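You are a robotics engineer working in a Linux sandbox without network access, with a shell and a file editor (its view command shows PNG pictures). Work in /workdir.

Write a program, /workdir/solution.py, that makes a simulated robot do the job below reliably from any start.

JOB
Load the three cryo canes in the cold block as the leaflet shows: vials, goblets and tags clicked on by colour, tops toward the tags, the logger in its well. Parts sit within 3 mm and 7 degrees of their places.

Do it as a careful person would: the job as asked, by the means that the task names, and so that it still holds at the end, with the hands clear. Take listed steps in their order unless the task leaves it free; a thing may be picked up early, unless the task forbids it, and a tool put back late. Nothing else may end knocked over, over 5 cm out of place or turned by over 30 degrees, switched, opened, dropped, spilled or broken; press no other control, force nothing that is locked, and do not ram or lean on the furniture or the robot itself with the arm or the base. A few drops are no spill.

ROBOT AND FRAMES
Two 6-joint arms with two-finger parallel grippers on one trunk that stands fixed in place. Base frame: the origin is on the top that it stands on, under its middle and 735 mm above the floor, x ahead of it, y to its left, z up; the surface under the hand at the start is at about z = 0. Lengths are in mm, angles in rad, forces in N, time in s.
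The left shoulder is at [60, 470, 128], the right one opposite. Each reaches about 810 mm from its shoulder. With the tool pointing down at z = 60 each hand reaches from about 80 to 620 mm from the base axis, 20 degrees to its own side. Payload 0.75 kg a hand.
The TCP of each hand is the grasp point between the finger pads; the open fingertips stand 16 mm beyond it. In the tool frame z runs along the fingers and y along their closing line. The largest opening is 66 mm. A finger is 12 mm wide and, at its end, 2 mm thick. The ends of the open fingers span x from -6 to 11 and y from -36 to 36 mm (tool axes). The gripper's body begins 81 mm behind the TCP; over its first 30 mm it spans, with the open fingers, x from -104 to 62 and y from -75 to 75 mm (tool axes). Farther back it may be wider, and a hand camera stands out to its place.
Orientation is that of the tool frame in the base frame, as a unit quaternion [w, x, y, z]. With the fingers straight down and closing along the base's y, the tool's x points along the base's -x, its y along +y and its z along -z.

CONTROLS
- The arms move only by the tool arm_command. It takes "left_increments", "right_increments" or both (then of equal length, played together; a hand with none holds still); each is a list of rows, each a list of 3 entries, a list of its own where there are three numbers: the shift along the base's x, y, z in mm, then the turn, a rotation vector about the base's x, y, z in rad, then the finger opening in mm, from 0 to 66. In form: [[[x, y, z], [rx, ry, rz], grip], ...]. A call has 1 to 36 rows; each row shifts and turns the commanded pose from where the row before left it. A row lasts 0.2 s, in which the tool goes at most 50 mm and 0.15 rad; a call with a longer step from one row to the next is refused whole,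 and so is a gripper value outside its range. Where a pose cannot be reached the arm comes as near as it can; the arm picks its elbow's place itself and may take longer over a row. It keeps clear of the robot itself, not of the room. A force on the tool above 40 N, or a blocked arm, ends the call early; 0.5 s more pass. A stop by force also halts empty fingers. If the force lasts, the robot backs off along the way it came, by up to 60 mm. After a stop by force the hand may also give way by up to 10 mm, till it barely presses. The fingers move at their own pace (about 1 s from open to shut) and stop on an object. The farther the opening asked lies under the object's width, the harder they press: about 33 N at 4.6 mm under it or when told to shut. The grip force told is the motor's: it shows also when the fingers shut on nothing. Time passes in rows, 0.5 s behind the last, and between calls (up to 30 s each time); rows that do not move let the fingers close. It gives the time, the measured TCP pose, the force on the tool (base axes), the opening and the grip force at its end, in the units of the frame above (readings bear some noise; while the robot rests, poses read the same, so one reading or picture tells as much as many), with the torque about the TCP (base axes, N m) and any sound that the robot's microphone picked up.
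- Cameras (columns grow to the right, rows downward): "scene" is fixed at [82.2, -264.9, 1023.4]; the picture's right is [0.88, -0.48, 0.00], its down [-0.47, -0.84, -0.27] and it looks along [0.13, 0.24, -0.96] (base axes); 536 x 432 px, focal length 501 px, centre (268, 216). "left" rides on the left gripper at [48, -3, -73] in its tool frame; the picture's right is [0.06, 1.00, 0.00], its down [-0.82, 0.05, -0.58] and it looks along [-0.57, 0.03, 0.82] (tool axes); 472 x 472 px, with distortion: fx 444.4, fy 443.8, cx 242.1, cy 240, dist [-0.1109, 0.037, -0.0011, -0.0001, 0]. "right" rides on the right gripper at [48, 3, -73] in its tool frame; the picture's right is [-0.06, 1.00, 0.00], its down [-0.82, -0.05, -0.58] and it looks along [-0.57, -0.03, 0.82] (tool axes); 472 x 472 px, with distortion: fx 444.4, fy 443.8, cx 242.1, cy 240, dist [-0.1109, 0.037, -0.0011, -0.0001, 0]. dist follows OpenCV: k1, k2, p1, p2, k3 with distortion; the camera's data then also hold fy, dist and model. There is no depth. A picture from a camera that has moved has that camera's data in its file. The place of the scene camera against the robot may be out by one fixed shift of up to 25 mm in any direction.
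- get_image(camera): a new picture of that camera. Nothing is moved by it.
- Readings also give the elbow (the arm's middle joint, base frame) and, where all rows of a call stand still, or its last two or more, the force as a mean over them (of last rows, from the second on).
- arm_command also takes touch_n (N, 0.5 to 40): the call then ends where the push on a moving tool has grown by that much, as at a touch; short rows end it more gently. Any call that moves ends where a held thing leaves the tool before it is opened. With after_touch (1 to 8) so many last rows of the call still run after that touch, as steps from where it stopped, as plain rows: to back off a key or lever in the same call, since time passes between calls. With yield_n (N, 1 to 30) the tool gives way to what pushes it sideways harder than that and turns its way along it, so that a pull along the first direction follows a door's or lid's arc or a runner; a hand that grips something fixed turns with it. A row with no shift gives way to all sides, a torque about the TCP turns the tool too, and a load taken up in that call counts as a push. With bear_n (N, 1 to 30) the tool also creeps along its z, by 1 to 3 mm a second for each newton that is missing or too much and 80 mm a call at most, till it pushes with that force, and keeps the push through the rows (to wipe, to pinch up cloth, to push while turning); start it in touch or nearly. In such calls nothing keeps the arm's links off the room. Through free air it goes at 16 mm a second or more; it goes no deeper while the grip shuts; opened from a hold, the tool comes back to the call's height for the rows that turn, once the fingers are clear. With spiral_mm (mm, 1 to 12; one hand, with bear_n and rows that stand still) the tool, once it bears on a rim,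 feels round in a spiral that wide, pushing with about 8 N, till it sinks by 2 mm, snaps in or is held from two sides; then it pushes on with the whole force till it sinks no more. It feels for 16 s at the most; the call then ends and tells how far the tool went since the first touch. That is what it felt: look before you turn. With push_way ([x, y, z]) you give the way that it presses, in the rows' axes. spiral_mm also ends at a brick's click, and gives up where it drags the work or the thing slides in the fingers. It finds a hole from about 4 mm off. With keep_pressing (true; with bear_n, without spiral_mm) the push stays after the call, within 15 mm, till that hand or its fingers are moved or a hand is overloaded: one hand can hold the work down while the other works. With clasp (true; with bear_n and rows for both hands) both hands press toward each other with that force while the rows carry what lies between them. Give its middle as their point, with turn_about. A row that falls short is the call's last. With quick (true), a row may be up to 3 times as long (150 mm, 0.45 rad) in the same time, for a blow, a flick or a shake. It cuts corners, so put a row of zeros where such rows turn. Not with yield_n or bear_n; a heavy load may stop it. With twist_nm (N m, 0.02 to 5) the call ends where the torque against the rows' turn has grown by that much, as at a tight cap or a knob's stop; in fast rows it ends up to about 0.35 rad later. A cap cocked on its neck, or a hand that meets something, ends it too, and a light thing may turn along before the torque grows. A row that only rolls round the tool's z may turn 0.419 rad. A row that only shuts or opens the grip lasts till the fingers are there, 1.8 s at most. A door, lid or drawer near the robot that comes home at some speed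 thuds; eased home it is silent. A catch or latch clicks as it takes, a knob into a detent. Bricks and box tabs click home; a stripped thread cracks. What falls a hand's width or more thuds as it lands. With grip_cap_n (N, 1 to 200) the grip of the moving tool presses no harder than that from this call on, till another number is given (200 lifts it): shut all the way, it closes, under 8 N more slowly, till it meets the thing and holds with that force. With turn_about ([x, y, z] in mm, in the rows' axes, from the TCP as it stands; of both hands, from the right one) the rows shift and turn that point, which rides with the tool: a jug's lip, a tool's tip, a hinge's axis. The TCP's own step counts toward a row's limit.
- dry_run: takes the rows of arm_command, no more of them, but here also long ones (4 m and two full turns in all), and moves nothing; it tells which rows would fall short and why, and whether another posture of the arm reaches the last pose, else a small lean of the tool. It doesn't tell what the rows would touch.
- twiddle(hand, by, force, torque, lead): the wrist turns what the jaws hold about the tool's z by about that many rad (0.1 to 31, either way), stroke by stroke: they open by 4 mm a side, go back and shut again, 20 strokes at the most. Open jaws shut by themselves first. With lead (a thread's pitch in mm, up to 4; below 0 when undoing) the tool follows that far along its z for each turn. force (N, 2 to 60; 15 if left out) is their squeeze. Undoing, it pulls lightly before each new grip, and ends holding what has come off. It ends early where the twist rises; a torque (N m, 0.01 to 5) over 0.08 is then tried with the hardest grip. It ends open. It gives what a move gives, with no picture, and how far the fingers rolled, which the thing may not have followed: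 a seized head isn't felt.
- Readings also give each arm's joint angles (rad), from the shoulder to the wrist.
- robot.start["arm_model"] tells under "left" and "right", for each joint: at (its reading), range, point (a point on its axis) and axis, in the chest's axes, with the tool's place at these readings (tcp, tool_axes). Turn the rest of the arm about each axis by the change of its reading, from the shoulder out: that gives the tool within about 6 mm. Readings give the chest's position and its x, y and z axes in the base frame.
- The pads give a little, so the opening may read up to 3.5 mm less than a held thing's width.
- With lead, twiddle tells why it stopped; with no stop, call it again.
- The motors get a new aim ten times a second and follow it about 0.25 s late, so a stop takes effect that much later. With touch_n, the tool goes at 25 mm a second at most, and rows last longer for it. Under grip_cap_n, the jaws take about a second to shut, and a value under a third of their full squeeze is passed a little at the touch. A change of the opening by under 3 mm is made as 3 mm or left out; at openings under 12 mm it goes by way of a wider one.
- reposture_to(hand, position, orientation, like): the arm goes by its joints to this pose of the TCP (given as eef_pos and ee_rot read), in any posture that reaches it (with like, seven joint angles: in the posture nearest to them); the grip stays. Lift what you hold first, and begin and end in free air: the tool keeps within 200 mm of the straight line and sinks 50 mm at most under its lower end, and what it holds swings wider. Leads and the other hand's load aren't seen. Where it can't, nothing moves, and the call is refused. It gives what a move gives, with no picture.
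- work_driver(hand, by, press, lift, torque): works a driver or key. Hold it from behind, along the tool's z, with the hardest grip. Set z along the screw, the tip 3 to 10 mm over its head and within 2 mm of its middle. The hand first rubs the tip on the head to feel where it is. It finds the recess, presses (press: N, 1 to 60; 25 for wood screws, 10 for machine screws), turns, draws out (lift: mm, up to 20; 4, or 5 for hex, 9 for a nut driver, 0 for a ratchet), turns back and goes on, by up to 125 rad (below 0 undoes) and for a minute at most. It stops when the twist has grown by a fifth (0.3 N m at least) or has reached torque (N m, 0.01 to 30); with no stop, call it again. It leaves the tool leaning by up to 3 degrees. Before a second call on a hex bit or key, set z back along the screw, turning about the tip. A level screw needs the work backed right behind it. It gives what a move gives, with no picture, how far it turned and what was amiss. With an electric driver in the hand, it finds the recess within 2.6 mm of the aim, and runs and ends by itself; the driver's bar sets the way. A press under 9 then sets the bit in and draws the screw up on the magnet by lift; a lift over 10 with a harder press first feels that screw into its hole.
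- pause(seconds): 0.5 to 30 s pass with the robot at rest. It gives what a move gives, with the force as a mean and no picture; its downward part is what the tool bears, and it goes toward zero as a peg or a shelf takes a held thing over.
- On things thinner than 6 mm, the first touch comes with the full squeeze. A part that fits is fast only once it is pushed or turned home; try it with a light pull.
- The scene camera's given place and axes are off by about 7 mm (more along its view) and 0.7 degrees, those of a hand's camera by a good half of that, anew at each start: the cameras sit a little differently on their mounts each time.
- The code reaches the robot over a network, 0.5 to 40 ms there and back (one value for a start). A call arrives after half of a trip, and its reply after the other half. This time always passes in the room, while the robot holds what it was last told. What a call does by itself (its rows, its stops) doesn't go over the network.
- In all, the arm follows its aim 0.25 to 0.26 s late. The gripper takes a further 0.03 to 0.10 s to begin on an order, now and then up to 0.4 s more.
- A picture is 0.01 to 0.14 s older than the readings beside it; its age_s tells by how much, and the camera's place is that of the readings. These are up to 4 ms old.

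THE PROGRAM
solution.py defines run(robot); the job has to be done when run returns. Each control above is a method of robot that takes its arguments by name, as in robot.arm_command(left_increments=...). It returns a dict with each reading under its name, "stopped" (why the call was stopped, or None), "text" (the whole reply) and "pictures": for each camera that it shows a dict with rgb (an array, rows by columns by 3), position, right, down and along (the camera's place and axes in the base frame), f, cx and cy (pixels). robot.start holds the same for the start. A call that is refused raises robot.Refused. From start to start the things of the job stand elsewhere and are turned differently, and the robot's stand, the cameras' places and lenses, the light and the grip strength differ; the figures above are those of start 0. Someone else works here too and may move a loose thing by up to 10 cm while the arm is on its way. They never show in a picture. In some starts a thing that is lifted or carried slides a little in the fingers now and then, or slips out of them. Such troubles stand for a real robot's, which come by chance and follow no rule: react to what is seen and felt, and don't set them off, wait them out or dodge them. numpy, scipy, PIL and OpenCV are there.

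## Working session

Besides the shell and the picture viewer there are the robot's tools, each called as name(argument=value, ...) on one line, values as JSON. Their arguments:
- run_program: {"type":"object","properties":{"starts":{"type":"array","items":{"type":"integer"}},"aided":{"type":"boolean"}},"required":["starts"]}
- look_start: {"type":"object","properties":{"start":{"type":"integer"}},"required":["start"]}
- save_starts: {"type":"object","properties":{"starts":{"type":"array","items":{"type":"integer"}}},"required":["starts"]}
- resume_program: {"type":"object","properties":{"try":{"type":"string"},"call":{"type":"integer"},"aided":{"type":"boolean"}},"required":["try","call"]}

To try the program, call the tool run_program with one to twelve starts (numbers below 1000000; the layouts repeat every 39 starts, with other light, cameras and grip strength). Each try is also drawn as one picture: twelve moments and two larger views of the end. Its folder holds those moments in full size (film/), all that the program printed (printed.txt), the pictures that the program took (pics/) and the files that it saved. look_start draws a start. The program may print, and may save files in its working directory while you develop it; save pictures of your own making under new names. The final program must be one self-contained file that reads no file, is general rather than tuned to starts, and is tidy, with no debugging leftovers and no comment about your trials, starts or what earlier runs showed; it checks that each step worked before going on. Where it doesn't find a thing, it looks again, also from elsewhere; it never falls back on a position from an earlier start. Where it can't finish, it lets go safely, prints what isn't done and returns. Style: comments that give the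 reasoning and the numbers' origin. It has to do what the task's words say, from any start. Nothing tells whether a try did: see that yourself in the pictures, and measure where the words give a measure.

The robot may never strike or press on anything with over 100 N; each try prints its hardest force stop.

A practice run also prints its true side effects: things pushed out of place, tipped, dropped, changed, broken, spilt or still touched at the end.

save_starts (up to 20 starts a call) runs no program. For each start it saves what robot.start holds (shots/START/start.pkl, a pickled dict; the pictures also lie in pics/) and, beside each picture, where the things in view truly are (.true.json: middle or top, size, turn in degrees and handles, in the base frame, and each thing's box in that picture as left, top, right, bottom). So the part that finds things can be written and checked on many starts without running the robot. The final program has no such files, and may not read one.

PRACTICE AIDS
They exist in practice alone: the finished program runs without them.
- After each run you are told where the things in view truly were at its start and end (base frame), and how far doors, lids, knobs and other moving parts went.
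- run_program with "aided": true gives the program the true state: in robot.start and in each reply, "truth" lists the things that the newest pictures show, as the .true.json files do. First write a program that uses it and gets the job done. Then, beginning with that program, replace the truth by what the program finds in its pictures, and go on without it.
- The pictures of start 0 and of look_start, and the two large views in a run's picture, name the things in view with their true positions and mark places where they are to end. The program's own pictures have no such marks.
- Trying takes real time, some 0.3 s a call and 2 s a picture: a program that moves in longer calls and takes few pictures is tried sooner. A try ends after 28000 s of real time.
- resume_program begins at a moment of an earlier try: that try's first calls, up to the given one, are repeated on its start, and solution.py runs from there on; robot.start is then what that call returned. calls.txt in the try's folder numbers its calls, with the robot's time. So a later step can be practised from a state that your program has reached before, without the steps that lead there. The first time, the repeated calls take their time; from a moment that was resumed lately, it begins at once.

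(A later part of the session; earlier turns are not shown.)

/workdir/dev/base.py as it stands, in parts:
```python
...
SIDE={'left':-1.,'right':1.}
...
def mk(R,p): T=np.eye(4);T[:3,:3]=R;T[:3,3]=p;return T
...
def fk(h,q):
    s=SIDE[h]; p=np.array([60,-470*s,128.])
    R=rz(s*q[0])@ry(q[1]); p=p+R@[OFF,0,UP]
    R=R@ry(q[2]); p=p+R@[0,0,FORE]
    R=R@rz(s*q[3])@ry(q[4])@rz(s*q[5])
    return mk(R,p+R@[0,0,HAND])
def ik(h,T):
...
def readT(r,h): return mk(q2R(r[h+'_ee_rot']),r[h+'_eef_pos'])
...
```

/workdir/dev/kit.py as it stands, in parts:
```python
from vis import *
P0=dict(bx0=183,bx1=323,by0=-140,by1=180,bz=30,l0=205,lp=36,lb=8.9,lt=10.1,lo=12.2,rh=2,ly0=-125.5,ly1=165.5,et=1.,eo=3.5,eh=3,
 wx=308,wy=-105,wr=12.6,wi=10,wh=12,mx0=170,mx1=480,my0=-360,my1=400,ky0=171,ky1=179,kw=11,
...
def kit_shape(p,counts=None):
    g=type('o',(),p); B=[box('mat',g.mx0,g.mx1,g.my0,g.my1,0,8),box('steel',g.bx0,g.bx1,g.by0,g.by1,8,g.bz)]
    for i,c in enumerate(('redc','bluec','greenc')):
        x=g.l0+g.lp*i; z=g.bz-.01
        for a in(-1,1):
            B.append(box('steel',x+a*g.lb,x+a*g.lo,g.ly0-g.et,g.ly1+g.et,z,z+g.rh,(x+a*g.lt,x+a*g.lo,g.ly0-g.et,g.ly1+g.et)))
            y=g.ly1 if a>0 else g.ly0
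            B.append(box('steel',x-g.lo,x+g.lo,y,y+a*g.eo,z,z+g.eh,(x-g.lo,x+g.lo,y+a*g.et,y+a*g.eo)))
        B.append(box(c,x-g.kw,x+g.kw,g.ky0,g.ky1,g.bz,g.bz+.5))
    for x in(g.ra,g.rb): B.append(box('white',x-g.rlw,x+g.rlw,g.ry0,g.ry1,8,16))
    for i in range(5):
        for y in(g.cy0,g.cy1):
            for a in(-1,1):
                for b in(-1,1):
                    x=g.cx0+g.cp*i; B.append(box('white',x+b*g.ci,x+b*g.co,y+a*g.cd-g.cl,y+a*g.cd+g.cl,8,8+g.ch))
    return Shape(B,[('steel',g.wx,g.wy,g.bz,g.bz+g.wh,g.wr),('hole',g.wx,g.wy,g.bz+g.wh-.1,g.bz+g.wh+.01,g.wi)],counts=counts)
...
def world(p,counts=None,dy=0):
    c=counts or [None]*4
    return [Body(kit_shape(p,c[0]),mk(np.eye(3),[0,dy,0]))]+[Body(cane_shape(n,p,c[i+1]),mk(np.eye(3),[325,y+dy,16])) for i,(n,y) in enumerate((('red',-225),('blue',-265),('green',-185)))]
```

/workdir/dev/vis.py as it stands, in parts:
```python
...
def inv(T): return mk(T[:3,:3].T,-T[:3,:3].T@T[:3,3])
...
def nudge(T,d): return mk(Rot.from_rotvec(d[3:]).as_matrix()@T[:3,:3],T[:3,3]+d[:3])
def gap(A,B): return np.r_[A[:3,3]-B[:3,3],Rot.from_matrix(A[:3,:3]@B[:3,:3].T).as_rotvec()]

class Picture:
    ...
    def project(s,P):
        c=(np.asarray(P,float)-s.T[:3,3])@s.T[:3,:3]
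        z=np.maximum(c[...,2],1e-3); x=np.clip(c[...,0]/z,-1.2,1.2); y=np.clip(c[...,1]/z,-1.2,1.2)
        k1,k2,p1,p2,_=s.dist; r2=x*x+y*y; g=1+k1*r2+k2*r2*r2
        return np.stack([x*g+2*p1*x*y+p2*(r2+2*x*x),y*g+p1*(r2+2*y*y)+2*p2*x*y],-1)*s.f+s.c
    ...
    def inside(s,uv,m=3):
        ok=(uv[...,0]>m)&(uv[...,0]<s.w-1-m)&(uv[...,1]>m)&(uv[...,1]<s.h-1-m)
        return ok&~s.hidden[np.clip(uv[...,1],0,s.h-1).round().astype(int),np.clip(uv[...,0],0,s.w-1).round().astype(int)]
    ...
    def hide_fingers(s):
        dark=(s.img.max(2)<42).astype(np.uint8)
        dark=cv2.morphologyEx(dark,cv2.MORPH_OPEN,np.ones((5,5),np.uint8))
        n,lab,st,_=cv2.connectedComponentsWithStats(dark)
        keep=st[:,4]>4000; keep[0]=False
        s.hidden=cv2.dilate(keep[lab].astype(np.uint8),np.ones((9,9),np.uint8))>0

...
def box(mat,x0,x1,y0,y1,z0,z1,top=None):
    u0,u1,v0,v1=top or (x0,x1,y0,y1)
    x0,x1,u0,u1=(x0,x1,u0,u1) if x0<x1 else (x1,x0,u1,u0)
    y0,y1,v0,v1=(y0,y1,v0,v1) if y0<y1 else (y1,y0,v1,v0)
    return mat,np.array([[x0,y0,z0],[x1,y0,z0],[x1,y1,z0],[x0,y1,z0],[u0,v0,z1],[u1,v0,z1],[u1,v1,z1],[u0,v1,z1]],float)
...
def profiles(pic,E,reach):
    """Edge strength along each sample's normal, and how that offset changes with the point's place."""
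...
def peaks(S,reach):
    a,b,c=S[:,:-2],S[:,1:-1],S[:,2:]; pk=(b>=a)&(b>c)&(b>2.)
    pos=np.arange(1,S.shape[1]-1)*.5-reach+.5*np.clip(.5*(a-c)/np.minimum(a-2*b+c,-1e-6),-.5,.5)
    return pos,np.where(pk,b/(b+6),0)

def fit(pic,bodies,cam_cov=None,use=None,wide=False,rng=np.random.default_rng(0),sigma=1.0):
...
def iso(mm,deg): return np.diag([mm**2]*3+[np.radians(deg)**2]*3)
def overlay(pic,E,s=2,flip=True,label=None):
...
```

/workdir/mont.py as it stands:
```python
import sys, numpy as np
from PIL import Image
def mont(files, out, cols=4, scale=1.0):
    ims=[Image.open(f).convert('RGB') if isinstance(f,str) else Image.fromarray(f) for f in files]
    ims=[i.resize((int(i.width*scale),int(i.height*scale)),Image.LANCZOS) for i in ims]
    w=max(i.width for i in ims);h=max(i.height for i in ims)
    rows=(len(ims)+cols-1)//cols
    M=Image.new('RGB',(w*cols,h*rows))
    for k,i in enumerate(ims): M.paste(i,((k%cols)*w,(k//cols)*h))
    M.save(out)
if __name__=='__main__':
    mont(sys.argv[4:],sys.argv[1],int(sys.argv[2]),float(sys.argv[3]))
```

View /workdir/v/c.png

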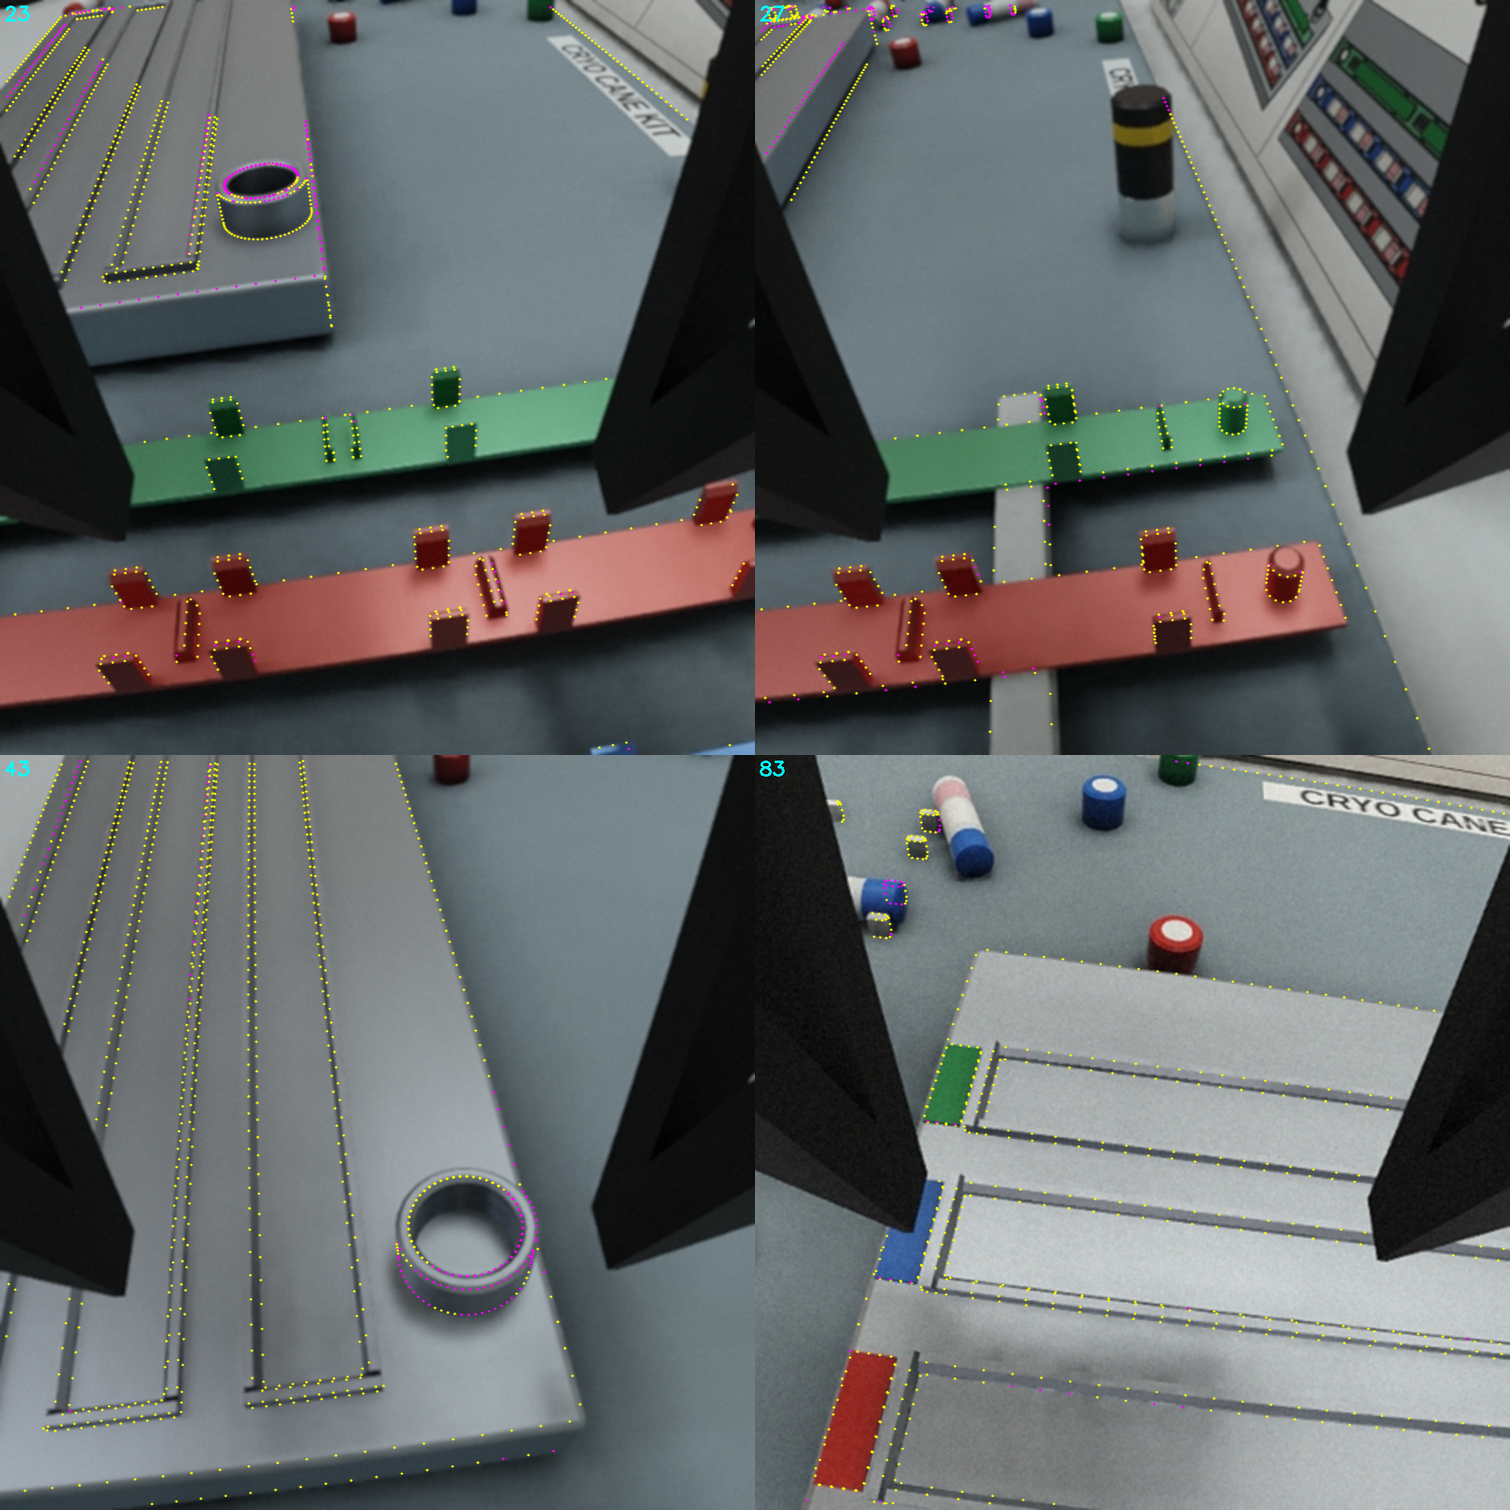

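```bash
cd /workdir; export OMP_NUM_THREADS=1 OPENBLAS_NUM_THREADS=1
python3 - <<'E'
s=open('dev/kit.py').read()
s=s.replace("box('steel',g.bx0,g.bx1,g.by0,g.by1,8,g.bz)]","box('steel',g.bx0,g.bx1,g.by0,g.by1,8,g.bz-g.bc),box('steel',g.bx0,g.bx1,g.by0,g.by1,g.bz-g.bc,g.bz,(g.bx0+g.bc,g.bx1-g.bc,g.by0+g.bc,g.by1-g.bc)),\n       box('mat',g.mx0,g.mx1,g.my0,g.my1,8-g.mc,8,(g.mx0+g.mc,g.mx1-g.mc,g.my0+g.mc,g.my1-g.mc))]").replace("g.my0,g.my1,0,8)","g.my0,g.my1,0,8-g.mc)").replace("P0=dict(","P0=dict(bc=1.4,mc=1.,")
open('dev/kit.py','w').write(s)
E
python3 dev/ba.py 4 bx0=183 bx1=323 by0=-140 by1=180 mx0=170 mx1=480 my0=-360 my1=400 | head -5
cat > dev/t2.py <<'E'
import sys; sys.path[:0]=['/workdir','/workdir/dev']
from kit import *
from scipy.optimize import least_squares
L=pickle.load(open('runs/007_start1/log.pkl','rb'))
p,Ts=pickle.load(open('dev/ba.pkl','rb')); B=world(p)
last=107
for i in range(109,len(L),2):
    pic=Picture(L[i]['pic']); pic.hide_fingers(); pic.T=pic.given@inv(Picture(L[last]['pic']).given)@Ts[last]
    E=fit(pic,B,iso(2,1)); Ts[i]=pic.T; last=i
pickle.dump(Ts,open('dev/Ts.pkl','wb'))
E
python3 dev/t2.py
cat > dev/t3.py <<'E'
import sys; sys.path[:0]=['/workdir','/workdir/dev']
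from kit import *
from scipy.optimize import least_squares
L=pickle.load(open('runs/007_start1/log.pkl','rb')); Ts=pickle.load(open('dev/Ts.pkl','rb'))
for h in ('right','left'):
    I=[i for i in Ts if L[i]['h']==h]
    Ms=[inv(readT(L[i]['r'],h))@Picture(L[i]['pic']).given for i in I]
    M=mk(Rot.from_matrix([m[:3,:3] for m in Ms]).mean().as_matrix(),np.mean([m[:3,3] for m in Ms],0)); print(M.round(4).tolist())
    Q={i:ik(h,Picture(L[i]['pic']).given@inv(M)) for i in I}
    I0=[i for i in I if i<108 and i not in(70,72,104,101,35)]
    def pred(q,x): return fk(h,q+x[:6])@nudge(np.eye(4),x[6:12])
    def res(x): return np.r_[np.concatenate([gap(pred(Q[i],x),Ts[i]@inv(M))*[1,1,1,150,150,150] for i in I0]),x[:6]/.1,x[6:9]/3,x[9:]/.01]
    x=least_squares(res,np.zeros(12),loss='soft_l1',f_scale=2).x; print(h,np.degrees(x[:6]),x[6:9],np.degrees(x[9:]))
    for i in I:
        T=Ts[i]@inv(M)@inv(nudge(np.eye(4),x[6:12])); d=gap(T,fk(h,Q[i]+x[:6])); qt=ik(h,T)
        print(i,d[:3].round(1),np.degrees(d[3:]).round(1),'dq',((qt-Q[i]-x[:6])*1000).round(0),'q',Q[i].round(2),((Q[i]-ik(h,L[i]['cmd']))*1000).round(0))
E
python3 dev/t3.py
```

```text
0 0.854 1.47
1 0.863 1.28
2 0.857 0.49
3 0.863 0.45
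bc=0.15 mc=4.70 bx0=183.98 bx1=322.19 by0=-139.00 by1=178.83 bz=29.87 l0=205.00 lp=36.13 lb=8.92 lt=10.34 lo=12.23 rh=2.75 ly0=-125.91 ly1=165.85 et=1.41 eo=3.30 eh=2.86 wx=308.07 wy=-105.13 wr=12.69 wi=10.02 wh=11.04 mx0=169.44 mx1=481.64 my0=-361.15 my1=400.86 ky0=170.58 ky1=178.62 kw=11.04 ra=235.09 rb=414.92 rlw=4.85 ry0=-284.61 ry1=-165.40 ct=1.34 cw=8.58 s0=98.11 sp=53.01 pd=17.50 pw=2.88 pi=6.78 pk=10.35 pt=7.73 ph=11.32 db=24.75 dt=25.90 dh=5.72 dl=5.15 sx=136.12 sr=2.87 sh=9.30 g0=60.08 g1=-67.90 gd=40.00 gb=60.37 gt=61.40 go=62.02 gi=6.79 gw=8.58 cy0=234.99 cy1=315.09 cx0=230.21 cp=42.02 cd=17.99 cl=2.90 ci=6.99 co=9.71 ch=6.71
[[-0.0588, -0.8173, -0.5733, 48.5642], [0.9983, -0.0471, -0.0352, 2.914], [0.0017, -0.5743, 0.8186, -72.7734], [0.0, 0.0, 0.0, 1.0]]
right [-1.24 -1.16  1.1   3.95 -1.08  0.07] [-3.14 -0.6  -1.88] [-0.36  0.11  0.  ]
5 [ 0.8 -2.2 -1.4] [-0.1  0.2 -0.2] dq [-5. -4. 11. -1. -3. -5.] q [0.75 0.38 1.05 0.4  2.07 0.9 ] [ -4. -14.   2.  -0.   1.  12.]
7 [-0.3 -1.   0.9] [ 0.1 -0.1 -0.3] dq [-0. -6.  7.  0. -3.  5.] q [ 1.13  0.47  1.01 -0.09  1.92 -0.45] [-11.  10. -34.  23.  41.  -2.]
9 [ 0.7 -0.3  1.4] [ 0.1  0.  -0.1] dq [-3. -1. -3.  2.  3. -2.] q [ 1.    0.1   1.7   0.02  1.37 -0.57] [ -9.  15. -21.  20.  40. -10.]
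11 [ 0.6 -1.1  0. ] [-0.1  0.   0. ] dq [-3.  1. -1. -2.  3. -2.] q [0.73 0.05 1.8  0.24 1.55 0.7 ] [-6. -2. -6.  3.  9.  0.]
13 [ 0.4 -1.3 -2.2] [-0.2  0.3  0. ] dq [-3.  5.  1. -1.  0. -3.] q [0.56 0.38 1.49 0.19 1.56 0.54] [ -6. -25.  20.   8.  -1.   4.]
15 [ 0.5 -0.9 -1.2] [-0.1  0.1  0.1] dq [-2.  3.  1. -1. -0. -4.] q [0.66 0.21 1.8  0.22 1.41 0.61] [-7. -5.  2.  2. 10.  1.]
17 [ 0.7 -0.4  0.6] [0.2 0.4 0.2] dq [ -6.   2.  -3.   4.   6. -10.] q [0.84 0.01 2.06 0.27 1.32 0.74] [ -7. -16.  -0.  -2.  17.   4.]
19 [0.2 0.5 1.3] [0.2 0.3 0.2] dq [ -5.  -0.  -4.   9.   7. -12.] q [ 0.93 -0.15  2.33  0.17  0.85 -0.74] [-22.  -8. -13.  31.  51. -27.]
21 [0.5 0.  0. ] [0.2 0.1 0.1] dq [ -4.   1.  -0.   7.   0. -10.] q [ 0.77 -0.04  2.21  0.19  0.88 -0.91] [-17. -15.  -0.  24.  41. -23.]
23 [ 0.9 -0.4 -1.2] [0.1 0.3 0.2] dq [ -5.   6.  -3.   6.   2. -11.] q [ 0.65  0.1   2.04  0.2   0.94 -1.03] [-11.  -9.  -3.  20.  41. -14.]
25 [ 0.8 -0.6 -1.9] [-0.   0.3  0.1] dq [-4.  7. -3.  3.  2. -7.] q [ 0.56  0.24  1.84  0.2   1.01 -1.11] [-10.  -5.  -5.  20.  41. -14.]
27 [ 0.3 -1.  -2.6] [0.2 0.  0. ] dq [-3.  3.  6.  4. -8. -8.] q [ 0.5   0.37  1.64  0.19  1.08 -1.16] [-10.  -3.  -5.  18.  39. -12.]
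29 [ 0.6 -0.4 -2.1] [-0.   0.6 -0. ] dq [-4. 10. -7.  6.  8. -5.] q [0.59 0.37 1.65 0.01 1.13 0.59] [ -8.  -2.  14.  11.  -5. -13.]
31 [ 0.1  0.5 -0.6] [-0.   0.2  0.1] dq [-0.  4. -3.  2.  2. -2.] q [0.81 0.23 1.85 0.01 1.07 0.8 ] [-4. -9. 14.  5.  3. -8.]
33 [ 0.4  0.2 -0.7] [0.2 0.2 0.1] dq [-3.  3. -1.  6. -2. -7.] q [0.73 0.15 1.96 0.01 1.04 0.73] [-3. -9.  8.  5.  7. -4.]
35 [ 1.  -0.7 -1.6] [-0.5  0.3  0.1] dq [ 0.  9. -7. -7.  5.  3.] q [0.42 0.18 1.94 0.01 1.02 0.42] [ -8. -26.  18.  12.   8. -12.]
37 [ 1.4 -1.5 -2.3] [-0.   0.1  0.1] dq [-5.  7. -2.  0. -2. -6.] q [ 0.4   0.25  1.84  0.02  1.09 -1.18] [ -9.  -6. -11.  20.  51. -16.]
39 [ 1.1 -1.  -1.6] [-0.   0.2 -0.1] dq [-4.  5. -1.  2.  0. -4.] q [0.62 0.24 1.6  0.02 1.32 0.61] [ -9.   2.  16.  16.   2. -11.]
41 [-0.3  0.1  0.9] [ 0.2 -0.1  0. ] dq [ 0. -4.  2.  1. -2. -0.] q [ 1.06  0.18  1.78  0.02  1.22 -0.51] [-10.  10. -12.  23.  36. -12.]
43 [0.3 0.1 0.2] [-0.1  0.2  0.1] dq [-2.  3. -5.  3.  6. -5.] q [ 0.97  0.32  1.65  0.02  1.2  -0.61] [ -7. -10.   1.  24.  35. -13.]
45 [-0.4  0.3  0.9] [0.2 0.5 0.1] dq [-3.  1. -4. 10.  7. -8.] q [0.99 0.33 1.64 0.   1.17 0.99] [ -3. -26.  27.   1.  -5.  -2.]
47 [-1.6  0.6  0.6] [ 0.5 -0.3  0.1] dq [  5.  -7.   8.  -0. -11.   2.] q [ 1.15  0.23  1.82 -0.    1.1   1.15] [ 0. -6. 11. -1.  5.  2.]
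49 [-0.7  0.2  1.7] [ 0.5 -1.  -0.1] dq [  8. -13.  12. -13. -16.  14.] q [ 1.11  0.28  1.69 -0.    1.22 -2.02] [  2.   4. -21.  -2.  61.  11.]
51 [-1.   0.2  0.6] [ 0.2 -0.2  0. ] dq [ 3. -4.  4. -0. -5.  2.] q [ 1.1   0.28  1.7   0.03  1.19 -0.49] [-12.   3.  -8.  25.  32. -28.]
53 [-0.8  0.2  0.6] [ 0.2 -0.1  0. ] dq [ 2. -4.  3.  0. -4.  1.] q [ 1.1   0.28  1.7   0.03  1.19 -0.49] [-12.   3.  -7.  27.  32. -28.]
55 [-0.7  0.2  0.7] [ 0.2 -0.1 -0. ] dq [ 2. -4.  3.  0. -3.  2.] q [ 1.1   0.28  1.7   0.02  1.19 -0.48] [-12.   3.  -8.  25.  33. -20.]
57 [-0.8  0.2  0.6] [ 0.1 -0.1 -0. ] dq [ 2. -2.  1. -1. -1.  3.] q [ 1.1   0.28  1.7   0.03  1.19 -0.48] [-12.   3.  -8.  26.  33. -22.]
59 [-0.8  0.3  0.7] [ 0.2 -0.2 -0. ] dq [ 2. -4.  3. -1. -4.  3.] q [ 1.1   0.28  1.71  0.03  1.18 -0.48] [-12.   3.  -2.  27.  25. -23.]
61 [-0.9  0.   0.6] [ 0.2 -0.2 -0. ] dq [ 2. -5.  5. -0. -5.  2.] q [ 1.1   0.28  1.71  0.02  1.19 -0.48] [-12.   4.  -4.  24.  29. -22.]
63 [-1.4 -0.6  0.4] [ 0.2 -0.1 -0.1] dq [ 3. -7. 10. -0. -8.  3.] q [ 1.16  0.43  1.45  0.02  1.27 -0.42] [-11. -11.   8.  24.  20. -15.]
65 [-2.1 -0.8  0.4] [ 0.2 -0.1 -0.2] dq [  3. -10.  17.  -1. -12.   6.] q [ 1.21  0.67  1.04  0.02  1.44 -0.36] [-12. -11.  14.  24.  14. -11.]
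67 [-2.4 -0.5 -0.1] [ 0.2 -0.1 -0.2] dq [  4. -11.  20.  -1. -14.   5.] q [ 1.22  0.76  0.92  0.11  1.25 -0.38] [-11. -11.  17.  23.  23. -14.]
70 [ 1.7 -4.6  0.3] [ 0.   0.5 -0. ] dq [-16.   2.  -4.   8.  16. -12.] q [ 0.51  0.02  1.73  0.41  1.06 -0.86] [-15.  23. -27.  15.  55. -11.]
72 [ 0.4 -2.3  0.6] [-0.3  0.1  0. ] dq [-4.  1. -5. -5.  9.  1.] q [ 0.28  0.12  1.6   0.51  1.26 -1.23] [-12.   6. -18.   8.  50.   3.]
[[0.0617, -0.8155, -0.5754, 47.0521], [0.9981, 0.0501, 0.0361, -2.7121], [-0.0006, -0.5766, 0.8171, -72.8285], [0.0, 0.0, 0.0, 1.0]]
left [ 0.39 -1.47  1.52  2.7  -3.4   1.34] [ 4.87  3.36 -2.07] [ 0.6   0.02 -0.01]
75 [ 0.8  4.5 -0.9] [-0.3 -0.   0.2] dq [-13.  -9.  15.  -0.  -5. -14.] q [0.57 0.15 1.4  0.3  2.02 0.65] [-2. -7.  9. -4. -8. -2.]
77 [-0.7  0.1  0.5] [-0.2  0.   0.2] dq [-0. -3.  2.  3. -2.  4.] q [ 1.07  0.22  1.4  -0.11  1.75 -0.5 ] [-8. -0. -4. 14.  5. -2.]
79 [-0.7  0.1  1.9] [-0.1 -0.2  0.1] dq [ 3. -6.  0. -2.  1.  4.] q [ 0.93 -0.03  1.88  0.01  1.31 -0.65] [-5. 16. -2. 12.  7. -8.]
81 [-0.9 -1.7  0.3] [-0.2 -0.2  0.1] dq [ 6. -0. -0. -2. -5.  7.] q [ 1.04  0.14  1.9   0.01  1.11 -0.54] [ -7.  -6.  -2.  11.   8. -16.]
83 [-0.9 -2.4  0.5] [ 0.  -0.1  0. ] dq [ 6.  4. -7. -2.  2.  7.] q [ 1.06  0.16  1.89 -0.01  1.09  1.06] [  0. -12.  22.  -6. -14.  -1.]
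85 [-0.4 -1.8  0.5] [-0.1  0.1  0. ] dq [ 2.  4. -7.  2.  3.  1.] q [ 1.07  0.17  1.87 -0.02  1.12  2.47] [  7.   1.   3. -17.  12.  13.]
87 [ 0.3 -0.7  1.9] [-0.2 -0.2  0. ] dq [ 1. -2. -4. -1.  2.  2.] q [1.01 0.03 1.84 0.11 1.18 2.37] [ 11.  21.   2. -20.  10.  14.]
89 [ 0.1  1.3 -0.7] [ 0.2 -0.   0. ] dq [-1. -0.  2. -4. -1.  1.] q [0.74 0.11 2.01 0.   1.01 0.73] [  2. -14.   9.   3.  -7.   0.]
91 [ 0.   0.9 -0.9] [ 0.2  0.3 -0.2] dq [-3.  4. -2.  1.  5. -6.] q [ 0.74  0.12  2.04  0.01  0.98 -0.84] [ -9.  -7.  -1.  13.   9. -14.]
93 [-0.4  1.  -1.1] [ 0.2  0.2 -0.2] dq [-1.  3.  0. -0.  3. -4.] q [ 0.74  0.15  2.06  0.01  0.94 -0.84] [-10. -10.   2.  14.  10. -17.]
95 [-0.1  1.3 -0.6] [0.1 0.1 0. ] dq [-3.  0.  2.  0.  0. -2.] q [ 0.76  0.14  2.04 -0.02  0.99  2.16] [ 10.  14.   6. -19.   9.  16.]
97 [ 0.3  5.7 -2.5] [-0.1  0.4  0. ] dq [-14.  -1.  11.   1.  -3. -15.] q [0.46 0.31 1.63 0.15 1.51 0.43] [  1. -12.  21.  -1. -14.   3.]
99 [-0.3  0.2  1.4] [-0.1  0.1 -0. ] dq [-1. -3. -1.  2.  4. -2.] q [ 0.67 -0.06  2.13  0.22  1.36  0.6 ] [-1.  1.  3. -3.  1.  2.]
101 [-2.9  8.  -8.8] [0.9 2.4 1. ] dq [-16.  13.  10.  19.  19.  -5.] q [0.75 0.45 1.51 0.   1.19 0.76] [ -2. -11.  27.   1.  -6.   3.]
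104 [-1.1  3.1 -0.1] [ 0.5 -0.9  0.3] dq [ -1. -14.  16. -10. -15.  -2.] q [ 0.27  0.    1.77  0.48  1.12 -1.11] [ -5.  21.  -4.   9.  15. -12.]
107 [-0.8 -1.5 -0.3] [-0.3 -0.3  0.1] dq [ 4. -0.  2. -2. -8.  6.] q [ 1.1   0.27  1.71  0.02  1.16 -0.48] [-10.  -7.   3.  16.   2. -16.]
109 [-0.6 -1.3 -0.4] [-0.3 -0.3  0.1] dq [ 4. -1.  3. -3. -9.  6.] q [ 1.1   0.27  1.71  0.02  1.16 -0.48] [ -6.  -7.   7.  16.   1. -15.]
111 [-0.6 -1.6 -0.5] [-0.3 -0.3  0.1] dq [ 4.  0.  2. -3. -9.  7.] q [ 1.1   0.27  1.71  0.02  1.16 -0.48] [ -5.  -8.  12.  16.  -1. -13.]
113 [-0.4 -1.2 -0.5] [-0.3 -0.3  0.1] dq [ 4. -0.  3. -3. -9.  6.] q [ 1.09  0.28  1.71  0.02  1.16 -0.49] [ -4.  -8.  15.  16.  -2. -12.]
115 [-0.6 -1.5 -0.5] [-0.3 -0.4  0.1] dq [  5.  -0.   3.  -4. -10.   8.] q [ 1.09  0.28  1.71  0.02  1.16 -0.49] [ -7.  -8.  18.  16.  -4. -15.]
117 [-0.6 -1.6 -0.4] [-0.3 -0.4  0.1] dq [ 5. -0.  2. -4. -9.  8.] q [ 1.09  0.28  1.71  0.02  1.16 -0.49] [-11.  -5.  14.  16.  -3. -19.]
119 [-0.6 -1.5 -0.4] [-0.3 -0.3  0.1] dq [ 5. -0.  2. -4. -9.  7.] q [ 1.09  0.28  1.71  0.02  1.16 -0.49] [-11.  -2.  10.  16.  -1. -19.]
121 [-0.7 -1.3 -0.4] [-0.3 -0.3  0.1] dq [ 4. -1.  3. -3. -9.  6.] q [ 1.09  0.28  1.71  0.02  1.16 -0.48] [-11.   1.   5.  16.   1. -19.]
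123 [-0.4 -1.1 -0.4] [-0.3 -0.3  0.1] dq [ 3. -1.  3. -2. -9.  5.] q [ 1.1   0.28  1.71  0.02  1.16 -0.48] [-10.   4.   2.  16.   2. -18.]
125 [-0.6 -1.6 -0.3] [-0.3 -0.2  0.1] dq [ 4. -0.  1. -2. -8.  5.] q [ 1.1   0.28  1.72  0.02  1.16 -0.48] [-10.   6.   3.  16.   2. -19.]
127 [-0.5 -1.8 -0.5] [-0.3 -0.2  0.1] dq [ 4.  1. -0. -2. -7.  6.] q [ 1.11  0.28  1.72  0.02  1.16 -0.47] [-10.   7.   3.  16.   2. -19.]
129 [-0.6 -1.9 -0.4] [-0.3 -0.2  0.1] dq [ 4.  1. -0. -1. -8.  5.] q [ 1.11  0.28  1.73  0.02  1.15 -0.47] [-11.  10.   5.  16.   2. -19.]
131 [-0.6 -1.5 -0.2] [-0.3 -0.2  0.1] dq [ 3. -0.  1. -1. -8.  5.] q [ 1.12  0.28  1.73  0.02  1.15 -0.46] [ -9.  13.   5.  16.   1. -17.]
133 [-0.6 -1.3 -0.3] [-0.3 -0.2  0.1] dq [ 3. -0.  2. -1. -8.  4.] q [ 1.12  0.28  1.73  0.02  1.15 -0.46] [ -5.  11.   8.  16.   0. -12.]
135 [-0.6 -1.3 -0.6] [-0.3 -0.2  0.1] dq [ 3. -0.  3. -1. -9.  4.] q [ 1.11  0.28  1.73  0.02  1.15 -0.46] [ -4.   8.  12.  16.  -1. -12.]
137 [-0.5 -1.3 -0.5] [-0.3 -0.3  0.1] dq [ 4. -0.  3. -2. -9.  5.] q [ 1.11  0.28  1.73  0.02  1.15 -0.47] [ -4.   5.  16.  16.  -2. -12.]
139 [-0.3 -1.2 -0.5] [-0.3 -0.3  0.1] dq [ 3. -0.  2. -3. -9.  5.] q [ 1.11  0.28  1.73  0.02  1.15 -0.47] [ -4.   3.  18.  16.  -4. -13.]
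141 [-0.4 -1.4 -0.5] [-0.3 -0.3  0.1] dq [ 3.  0.  1. -2. -8.  5.] q [ 1.1   0.28  1.73  0.02  1.15 -0.48] [ -3.   8.  10.  16.  -1. -12.]
143 [-0.6 -1.  -0.1] [-0.3 -0.3  0.1] dq [ 4. -2.  4. -3. -9.  6.] q [ 1.1   0.28  1.73  0.02  1.15 -0.48] [ -4.  14.   5.  16.   1. -12.]
145 [-0.7 -1.  -0.5] [-0.3 -0.3  0.1] dq [ 4. -1.  4. -4. -9.  7.] q [ 1.1   0.27  1.74  0.02  1.15 -0.48] [ -5.  16.   4.  16.   4. -13.]
147 [-0.6 -0.9 -0.4] [-0.2 -0.3  0.1] dq [ 4. -1.  4. -4. -9.  7.] q [ 1.1   0.27  1.75  0.02  1.15 -0.48] [ -5.  16.   3.  16.   4. -13.]
149 [-0.5 -0.9 -0.5] [-0.2 -0.3  0.1] dq [ 4. -2.  4. -4. -9.  6.] q [ 1.1   0.27  1.75  0.02  1.15 -0.48] [ -7.  10.  11.  16.   1. -16.]
151 [-0.5 -0.8 -0.5] [-0.2 -0.3  0.1] dq [ 4. -2.  4. -4. -9.  6.] q [ 1.1   0.27  1.75  0.02  1.15 -0.48] [ -9.   5.  19.  16.  -2. -18.]
153 [-0.6 -1.7 -0.5] [-0.3 -0.3  0.1] dq [ 4.  1.  1. -3. -8.  6.] q [ 1.1   0.27  1.74  0.02  1.15 -0.48] [-10.  -0.  17.  16.  -3. -18.]
155 [-0.5 -1.6 -0.4] [-0.3 -0.3  0.1] dq [ 4.  0.  1. -2. -8.  6.] q [ 1.1   0.27  1.73  0.02  1.15 -0.48] [ -9.  -6.  17.  16.  -4. -18.]
157 [-0.5 -1.4 -0.6] [-0.3 -0.3  0.1] dq [ 4.  0.  2. -2. -9.  6.] q [ 1.1   0.27  1.72  0.02  1.16 -0.48] [-10.  -7.  15.  16.  -4. -18.]
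159 [-0.4 -1.4 -0.3] [-0.3 -0.3  0.1] dq [ 4. -0.  2. -3. -9.  6.] q [ 1.1   0.28  1.71  0.02  1.16 -0.48] [ -9.  -7.  16.  16.  -4. -18.]
161 [-0.4 -1.3 -0.6] [-0.3 -0.3  0.1] dq [  3.  -0.   3.  -3. -10.   6.] q [ 1.11  0.28  1.7   0.02  1.16 -0.47] [-10.  -7.  15.  16.  -3. -19.]
163 [-0.6 -1.4 -0.4] [-0.3 -0.3  0.1] dq [ 4. -1.  3. -3. -9.  6.] q [ 1.11  0.29  1.69  0.02  1.16 -0.47] [-10.  -6.  16.  16.  -4. -18.]
165 [-0.6 -1.3 -0.4] [-0.3 -0.3  0.1] dq [ 4. -1.  3. -3. -9.  6.] q [ 1.11  0.29  1.69  0.02  1.16 -0.47] [ -8.  -1.   8.  16.  -2. -16.]
167 [-0.6 -1.3 -0.3] [-0.3 -0.3  0.1] dq [ 4. -1.  3. -3. -9.  6.] q [ 1.11  0.29  1.7   0.02  1.16 -0.47] [ -6.   5.   2.  16.   1. -14.]
169 [-0.7 -1.5 -0.4] [-0.3 -0.3  0.1] dq [ 4.  0.  2. -3. -8.  6.] q [ 1.11  0.29  1.71  0.02  1.16 -0.47] [ -4.  10.   2.  16.   3. -13.]
171 [-0.7 -1.4 -0.5] [-0.3 -0.3  0.1] dq [ 4. -0.  3. -3. -9.  7.] q [ 1.1   0.29  1.71  0.02  1.16 -0.48] [ -5.  15.   1.  16.   4. -14.]
173 [-0.6 -1.4 -0.5] [-0.3 -0.3  0.1] dq [ 4. -0.  3. -3. -9.  7.] q [ 1.1   0.29  1.71  0.02  1.16 -0.48] [ -5.  17.   5.  16.  -3. -14.]
175 [-0.3 -1.4 -0.2] [-0.3 -0.3  0.1] dq [ 4. -0.  1. -3. -8.  6.] q [ 1.1   0.29  1.71  0.02  1.16 -0.47] [ -5.  18.  10.  16.  -4. -13.]
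177 [-0.5 -1.4 -0.2] [-0.3 -0.2  0.1] dq [ 4. -0.  1. -2. -7.  5.] q [ 1.1   0.28  1.71  0.02  1.17 -0.47] [ -5.  17.  13.  16.  -4. -13.]
179 [-0.4 -1.4 -0.6] [-0.3 -0.3  0.1] dq [ 4.  0.  2. -2. -9.  6.] q [ 1.1   0.28  1.71  0.02  1.18 -0.48] [ -5.  17.  14.  16.  -4. -14.]
181 [-0.4 -1.5 -0.6] [-0.3 -0.3  0.1] dq [ 4.  0.  2. -2. -9.  6.] q [ 1.1   0.28  1.71  0.02  1.18 -0.48] [ -5.  14.  11.  16.   2. -14.]
183 [-0.4 -1.8 -0.4] [-0.3 -0.3  0.1] dq [ 4.  1. -0. -3. -8.  6.] q [ 1.1   0.28  1.71  0.02  1.17 -0.48] [ -5.  11.   9.  16.   2. -14.]
185 [-0.3 -1.7 -0.3] [-0.3 -0.3  0.1] dq [ 3.  1.  0. -2. -7.  5.] q [ 1.1   0.28  1.71  0.02  1.16 -0.48] [ -5.   9.   6.  16.   1. -14.]
187 [-0.5 -1.6 -0.6] [-0.3 -0.2  0.1] dq [ 4.  1.  1. -2. -8.  6.] q [ 1.1   0.28  1.71  0.02  1.16 -0.48] [ -6.   6.   3.  16.   2. -15.]
189 [-0.4 -1.6 -0.5] [-0.3 -0.3  0.1] dq [ 4.  1.  1. -2. -8.  6.] q [ 1.1   0.28  1.72  0.02  1.15 -0.48] [ -5.   4.   3.  16.   3. -15.]
191 [-0.6 -1.8 -0.5] [-0.3 -0.3  0.1] dq [ 4.  1.  1. -3. -8.  7.] q [ 1.1   0.28  1.72  0.02  1.15 -0.48] [ -6.   1.   4.  16.   3. -15.]
193 [-0.7 -1.8 -0.2] [-0.3 -0.3  0.1] dq [ 5.  0.  1. -2. -8.  7.] q [ 1.1   0.28  1.73  0.02  1.14 -0.48] [ -6.  -2.   5.  16.   3. -15.]
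195 [-0.5 -1.7 -0.5] [-0.3 -0.3  0.1] dq [ 4.  0.  1. -3. -9.  6.] q [ 1.1   0.28  1.73  0.02  1.13 -0.48] [ -6.  -5.   6.  16.   1. -15.]
197 [-0.6 -1.6 -0.4] [-0.3 -0.3  0.1] dq [ 4.  0.  2. -3. -9.  6.] q [ 1.1   0.28  1.73  0.02  1.13 -0.48] [ -6.  -2.   9.  16.  -4. -15.]
199 [-0.7 -1.5 -0.3] [-0.3 -0.3  0.1] dq [ 5. -0.  2. -3. -8.  7.] q [ 1.1   0.28  1.73  0.02  1.14 -0.48] [ -6.   1.  12.  16.  -8. -15.]
201 [-0.6 -1.5 -0.4] [-0.3 -0.3  0.1] dq [ 4. -0.  2. -3. -8.  6.] q [ 1.1   0.28  1.73  0.02  1.14 -0.48] [ -6.   4.  15.  16.  -8. -15.]
203 [-0.5 -1.1 -0.5] [-0.2 -0.3  0.1] dq [ 4. -1.  3. -3. -9.  6.] q [ 1.1   0.28  1.73  0.02  1.15 -0.48] [ -5.   6.  18.  16.  -6. -15.]
```

```bash
cd /workdir; python3 - <<'E'
from util import *
L=pickle.load(open('runs/007_start1/log.pkl','rb'))
def g(im): return (255*(im/255.)**.5).astype(np.uint8)
ims=[g(L[i]['pic']['rgb']) for i in (51,53,57,59,81)]+[g(pickle.load(open('shots/9/start.pkl','rb'))['pictures']['right']['rgb'])]
mont(ims,'v/c.png',3,1.05)
E
```

```text
(no output)
```

View /workdir/v/c.png

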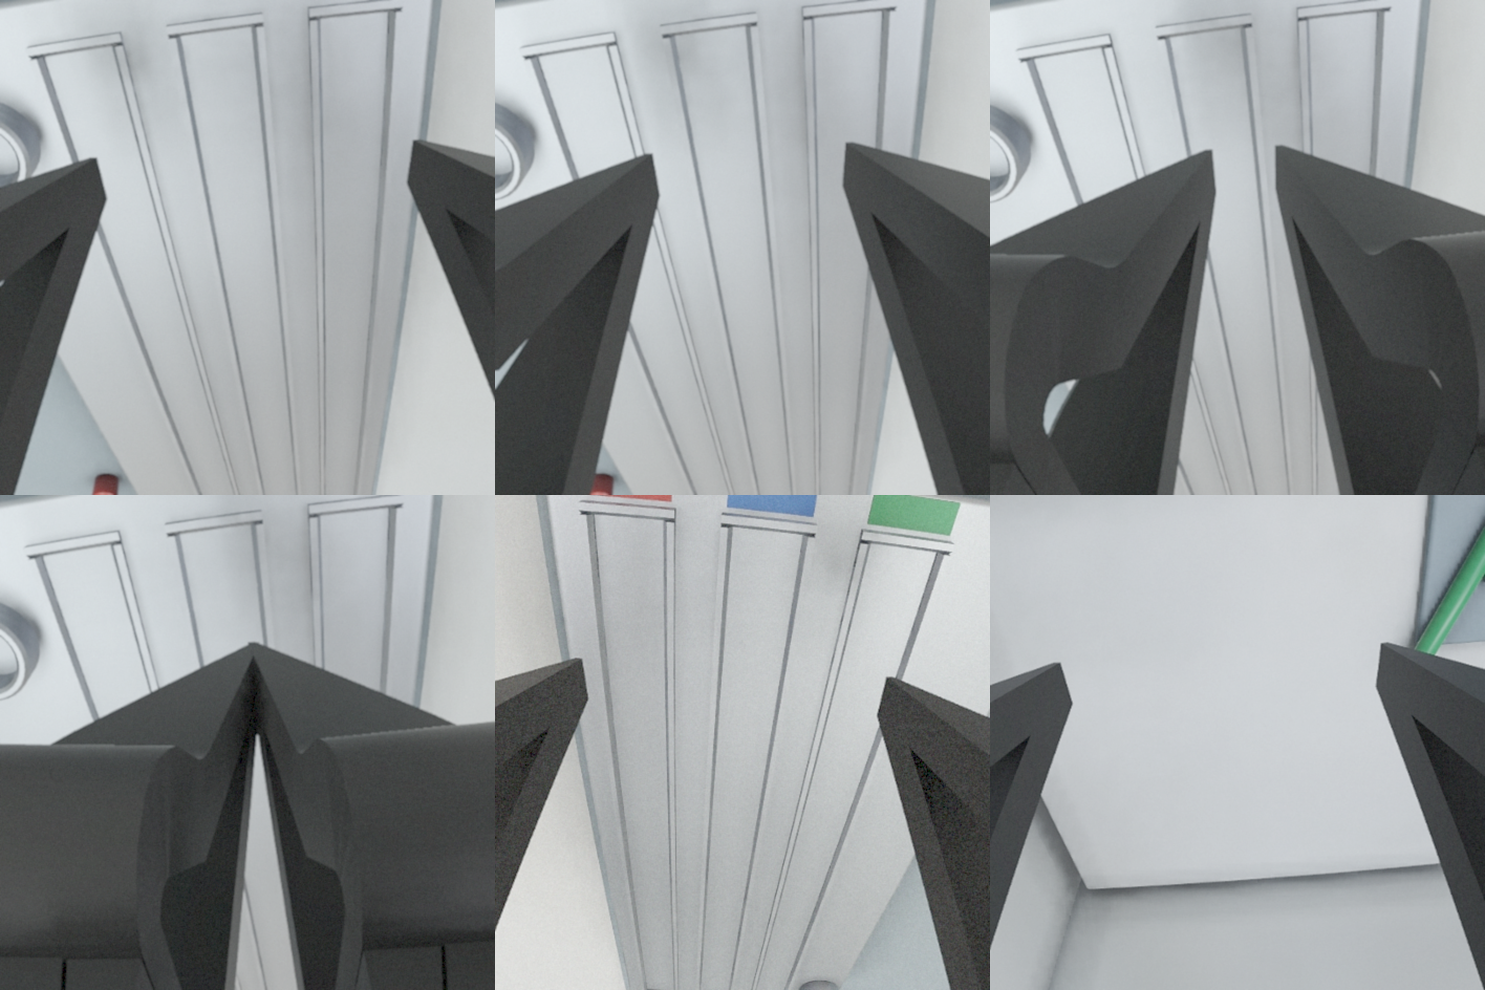

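```bash
cd /workdir; export OMP_NUM_THREADS=1 OPENBLAS_NUM_THREADS=1
cat > dev/fing.py <<'E'
import sys; sys.path[:0]=['/workdir','/workdir/dev']
from kit import *
from mont import mont
F0=dict(xa=6,xb=-6,y0=0,z0=16,t=1.5,bx=-.2,by=.04,cx=.2,cy=.45)
def fedges(f,op):
    g=type('o',(),f); P=[];T=[]
    for s in(-1,1):
        y=op/2+g.y0; A=np.array([g.xa,s*y,g.z0]); Bc=np.array([g.xb,s*y,g.z0]); C=A+[0,s*g.t,0]
        for a,b,u in((C+30*np.array([g.cx,s*g.cy,-1]),C,np.linspace(0,.93,16)),(A,Bc,np.linspace(.12,.88,16)),(Bc,Bc+45*np.array([g.bx,s*g.by,-1]),np.linspace(.05,1,24))):
            P.append(a+u[:,None]*(b-a)); T.append(np.tile(s*(b-a)/np.linalg.norm(b-a),(len(u),1)))
    P=np.concatenate(P);T=np.concatenate(T)
    return dict(P=P,T=T,filt=np.ones_like(P)/3**.5,signed=np.ones(len(P),bool),who=np.zeros(len(P),int))
if __name__=='__main__':
    import vis
    L=pickle.load(open('runs/007_start1/log.pkl','rb'))
    groups=[]
    for s in range(40):
        d=pickle.load(open(f'shots/{s}/start.pkl','rb'))
        for h in SIDE: groups.append((h,[(Picture(d['pictures'][h]),d[h+'_opening'])],inv(readT(d,h))@Picture(d['pictures'][h]).given))
    groups.append(('right',[(Picture(L[i]['pic']),L[i]['r']['right_opening']) for i in (51,53,55,57)],inv(readT(L[51]['r'],'right'))@Picture(L[51]['pic']).given))
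    M={}
    for h in SIDE:
        Ms=[g[2] for g in groups if g[0]==h]; M[h]=mk(Rot.from_matrix([m[:3,:3] for m in Ms]).mean().as_matrix(),np.mean([m[:3,3] for m in Ms],0))
        print(h,M[h].round(4).tolist(),np.std([gap(m,M[h]) for m in Ms],0)*[1,1,1,57,57,57])
    f=dict(F0); keys=list(f); C=iso(2.5,.4)
    for it in range(7):
        H=np.eye(len(keys))*1e-2; b=np.zeros(len(keys)); D=[]; sc=[]; ims=[]
        for gi,(h,pl,_) in enumerate(groups):
            pic,op=pl[0]; pic.T=M[h].copy()
            def ol(pic,*a,op=op):
                E=fedges(f,op); k=pic.inside(pic.project(E['P'])); E={a:v[k] for a,v in E.items()}; E['k']=k; return E
            vis.outline=ol; E=fit(pic,[],C,wide=True); T=pic.T; sc.append(E['score']); d=gap(T,M[h]); D.append(d)
            if gi<7 or gi==80: ims.append(overlay(pic,E,1,False))
            if E['score']<.3: continue
            A=np.linalg.inv(C); Bm=0; bc=-A@d; Hp=0; bp=0
            for pic,op in pl:
                pic.T=T; E=ol(pic,op=op); R=10 if it<3 else 4
                uv,n,g,S=profiles(pic,E,R); pos,w=peaks(S,R); k=(w*np.exp(-.5*(pos/(R*.7))**2)).argmax(1); ar=np.arange(len(k)); r=pos[ar,k]; wt=w[ar,k]/(1+(r/(R*.4))**2)*(10 if gi==80 else 1)
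                Jp=np.stack([((fedges({**f,a:f[a]+1e-3},op)['P'][E['k']]-E['P'])*g).sum(1)*1e3 for a in keys],1); Jc=-np.c_[g,np.cross(E['P']-T[:3,3],g)]
                A=A+Jc.T@(Jc*wt[:,None]); Bm=Bm+Jc.T@(Jp*wt[:,None]); bc=bc+Jc.T@(wt*r); Hp=Hp+Jp.T@(Jp*wt[:,None]); bp=bp+Jp.T@(wt*r)
            K=np.linalg.solve(A,Bm); H+=Hp-Bm.T@K; b+=bp-K.T@bc
        for k,v in zip(keys,np.linalg.solve(H,b)): f[k]+=v
        D=np.array(D)*[1,1,1,57,57,57]; print(np.mean(sc).round(2),np.min(sc).round(2),' '.join(f'{k}={v:.3f}' for k,v in f.items()))
    print(np.sqrt(np.diag(np.linalg.inv(H))),D[:80:2].mean(0),D[1:80:2].mean(0),D.std(0),np.abs(D).max(0),D[2:4],D[80],np.sort(sc)[:8])
    mont(ims,'v/c.png',4,.8)
E
python3 dev/fing.py
```

```text
left [[0.0601, -0.8169, -0.5737, 46.9779], [0.9982, 0.0493, 0.0344, -2.6898], [0.0001, -0.5747, 0.8183, -72.7251], [0.0, 0.0, 0.0, 1.0]] [0.41 0.15 0.49 0.08 0.06 0.06]
right [[-0.0602, -0.817, -0.5735, 48.4737], [0.9982, -0.0493, -0.0346, 2.9762], [0.0, -0.5745, 0.8185, -72.6645], [0.0, 0.0, 0.0, 1.0]] [0.36 0.16 0.48 0.07 0.06 0.08]
0.66 0.52 xa=8.654 xb=-1.482 y0=0.044 z0=16.554 t=1.583 bx=-0.288 by=0.063 cx=0.201 cy=0.426
0.99 0.89 xa=8.545 xb=-1.379 y0=0.006 z0=16.321 t=1.846 bx=-0.344 by=0.091 cx=0.201 cy=0.430
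0.99 0.89 xa=8.498 xb=-1.339 y0=-0.023 z0=16.230 t=2.139 bx=-0.364 by=0.101 cx=0.203 cy=0.426
0.99 0.89 xa=8.511 xb=-1.331 y0=-0.025 z0=16.221 t=2.129 bx=-0.365 by=0.102 cx=0.202 cy=0.428
0.99 0.89 xa=8.513 xb=-1.330 y0=-0.026 z0=16.218 t=2.126 bx=-0.365 by=0.102 cx=0.202 cy=0.428
0.99 0.89 xa=8.512 xb=-1.330 y0=-0.025 z0=16.219 t=2.126 bx=-0.365 by=0.102 cx=0.202 cy=0.428
0.99 0.89 xa=8.513 xb=-1.330 y0=-0.025 z0=16.219 t=2.123 bx=-0.365 by=0.101 cx=0.201 cy=0.429
[0.29 0.29 0.01 0.28 0.22 0.   0.   0.   0.01] [ 0.94 -0.5  -0.05 -0.17 -0.02 -0.16] [-0.86  0.03  0.08  0.17 -0.02  0.07] [3.49 2.43 4.02 0.3  0.17 0.24] [ 9.35  6.79 12.03  0.88  0.38  0.66] [[ 4.84  3.08 -2.2   0.21  0.04 -0.25]
 [-2.9  -0.82 -1.42 -0.08  0.11 -0.17]] [-2.91 -0.86 -1.35 -0.11  0.12 -0.16] [0.89 0.96 0.97 0.97 0.97 0.98 0.98 0.98]
```

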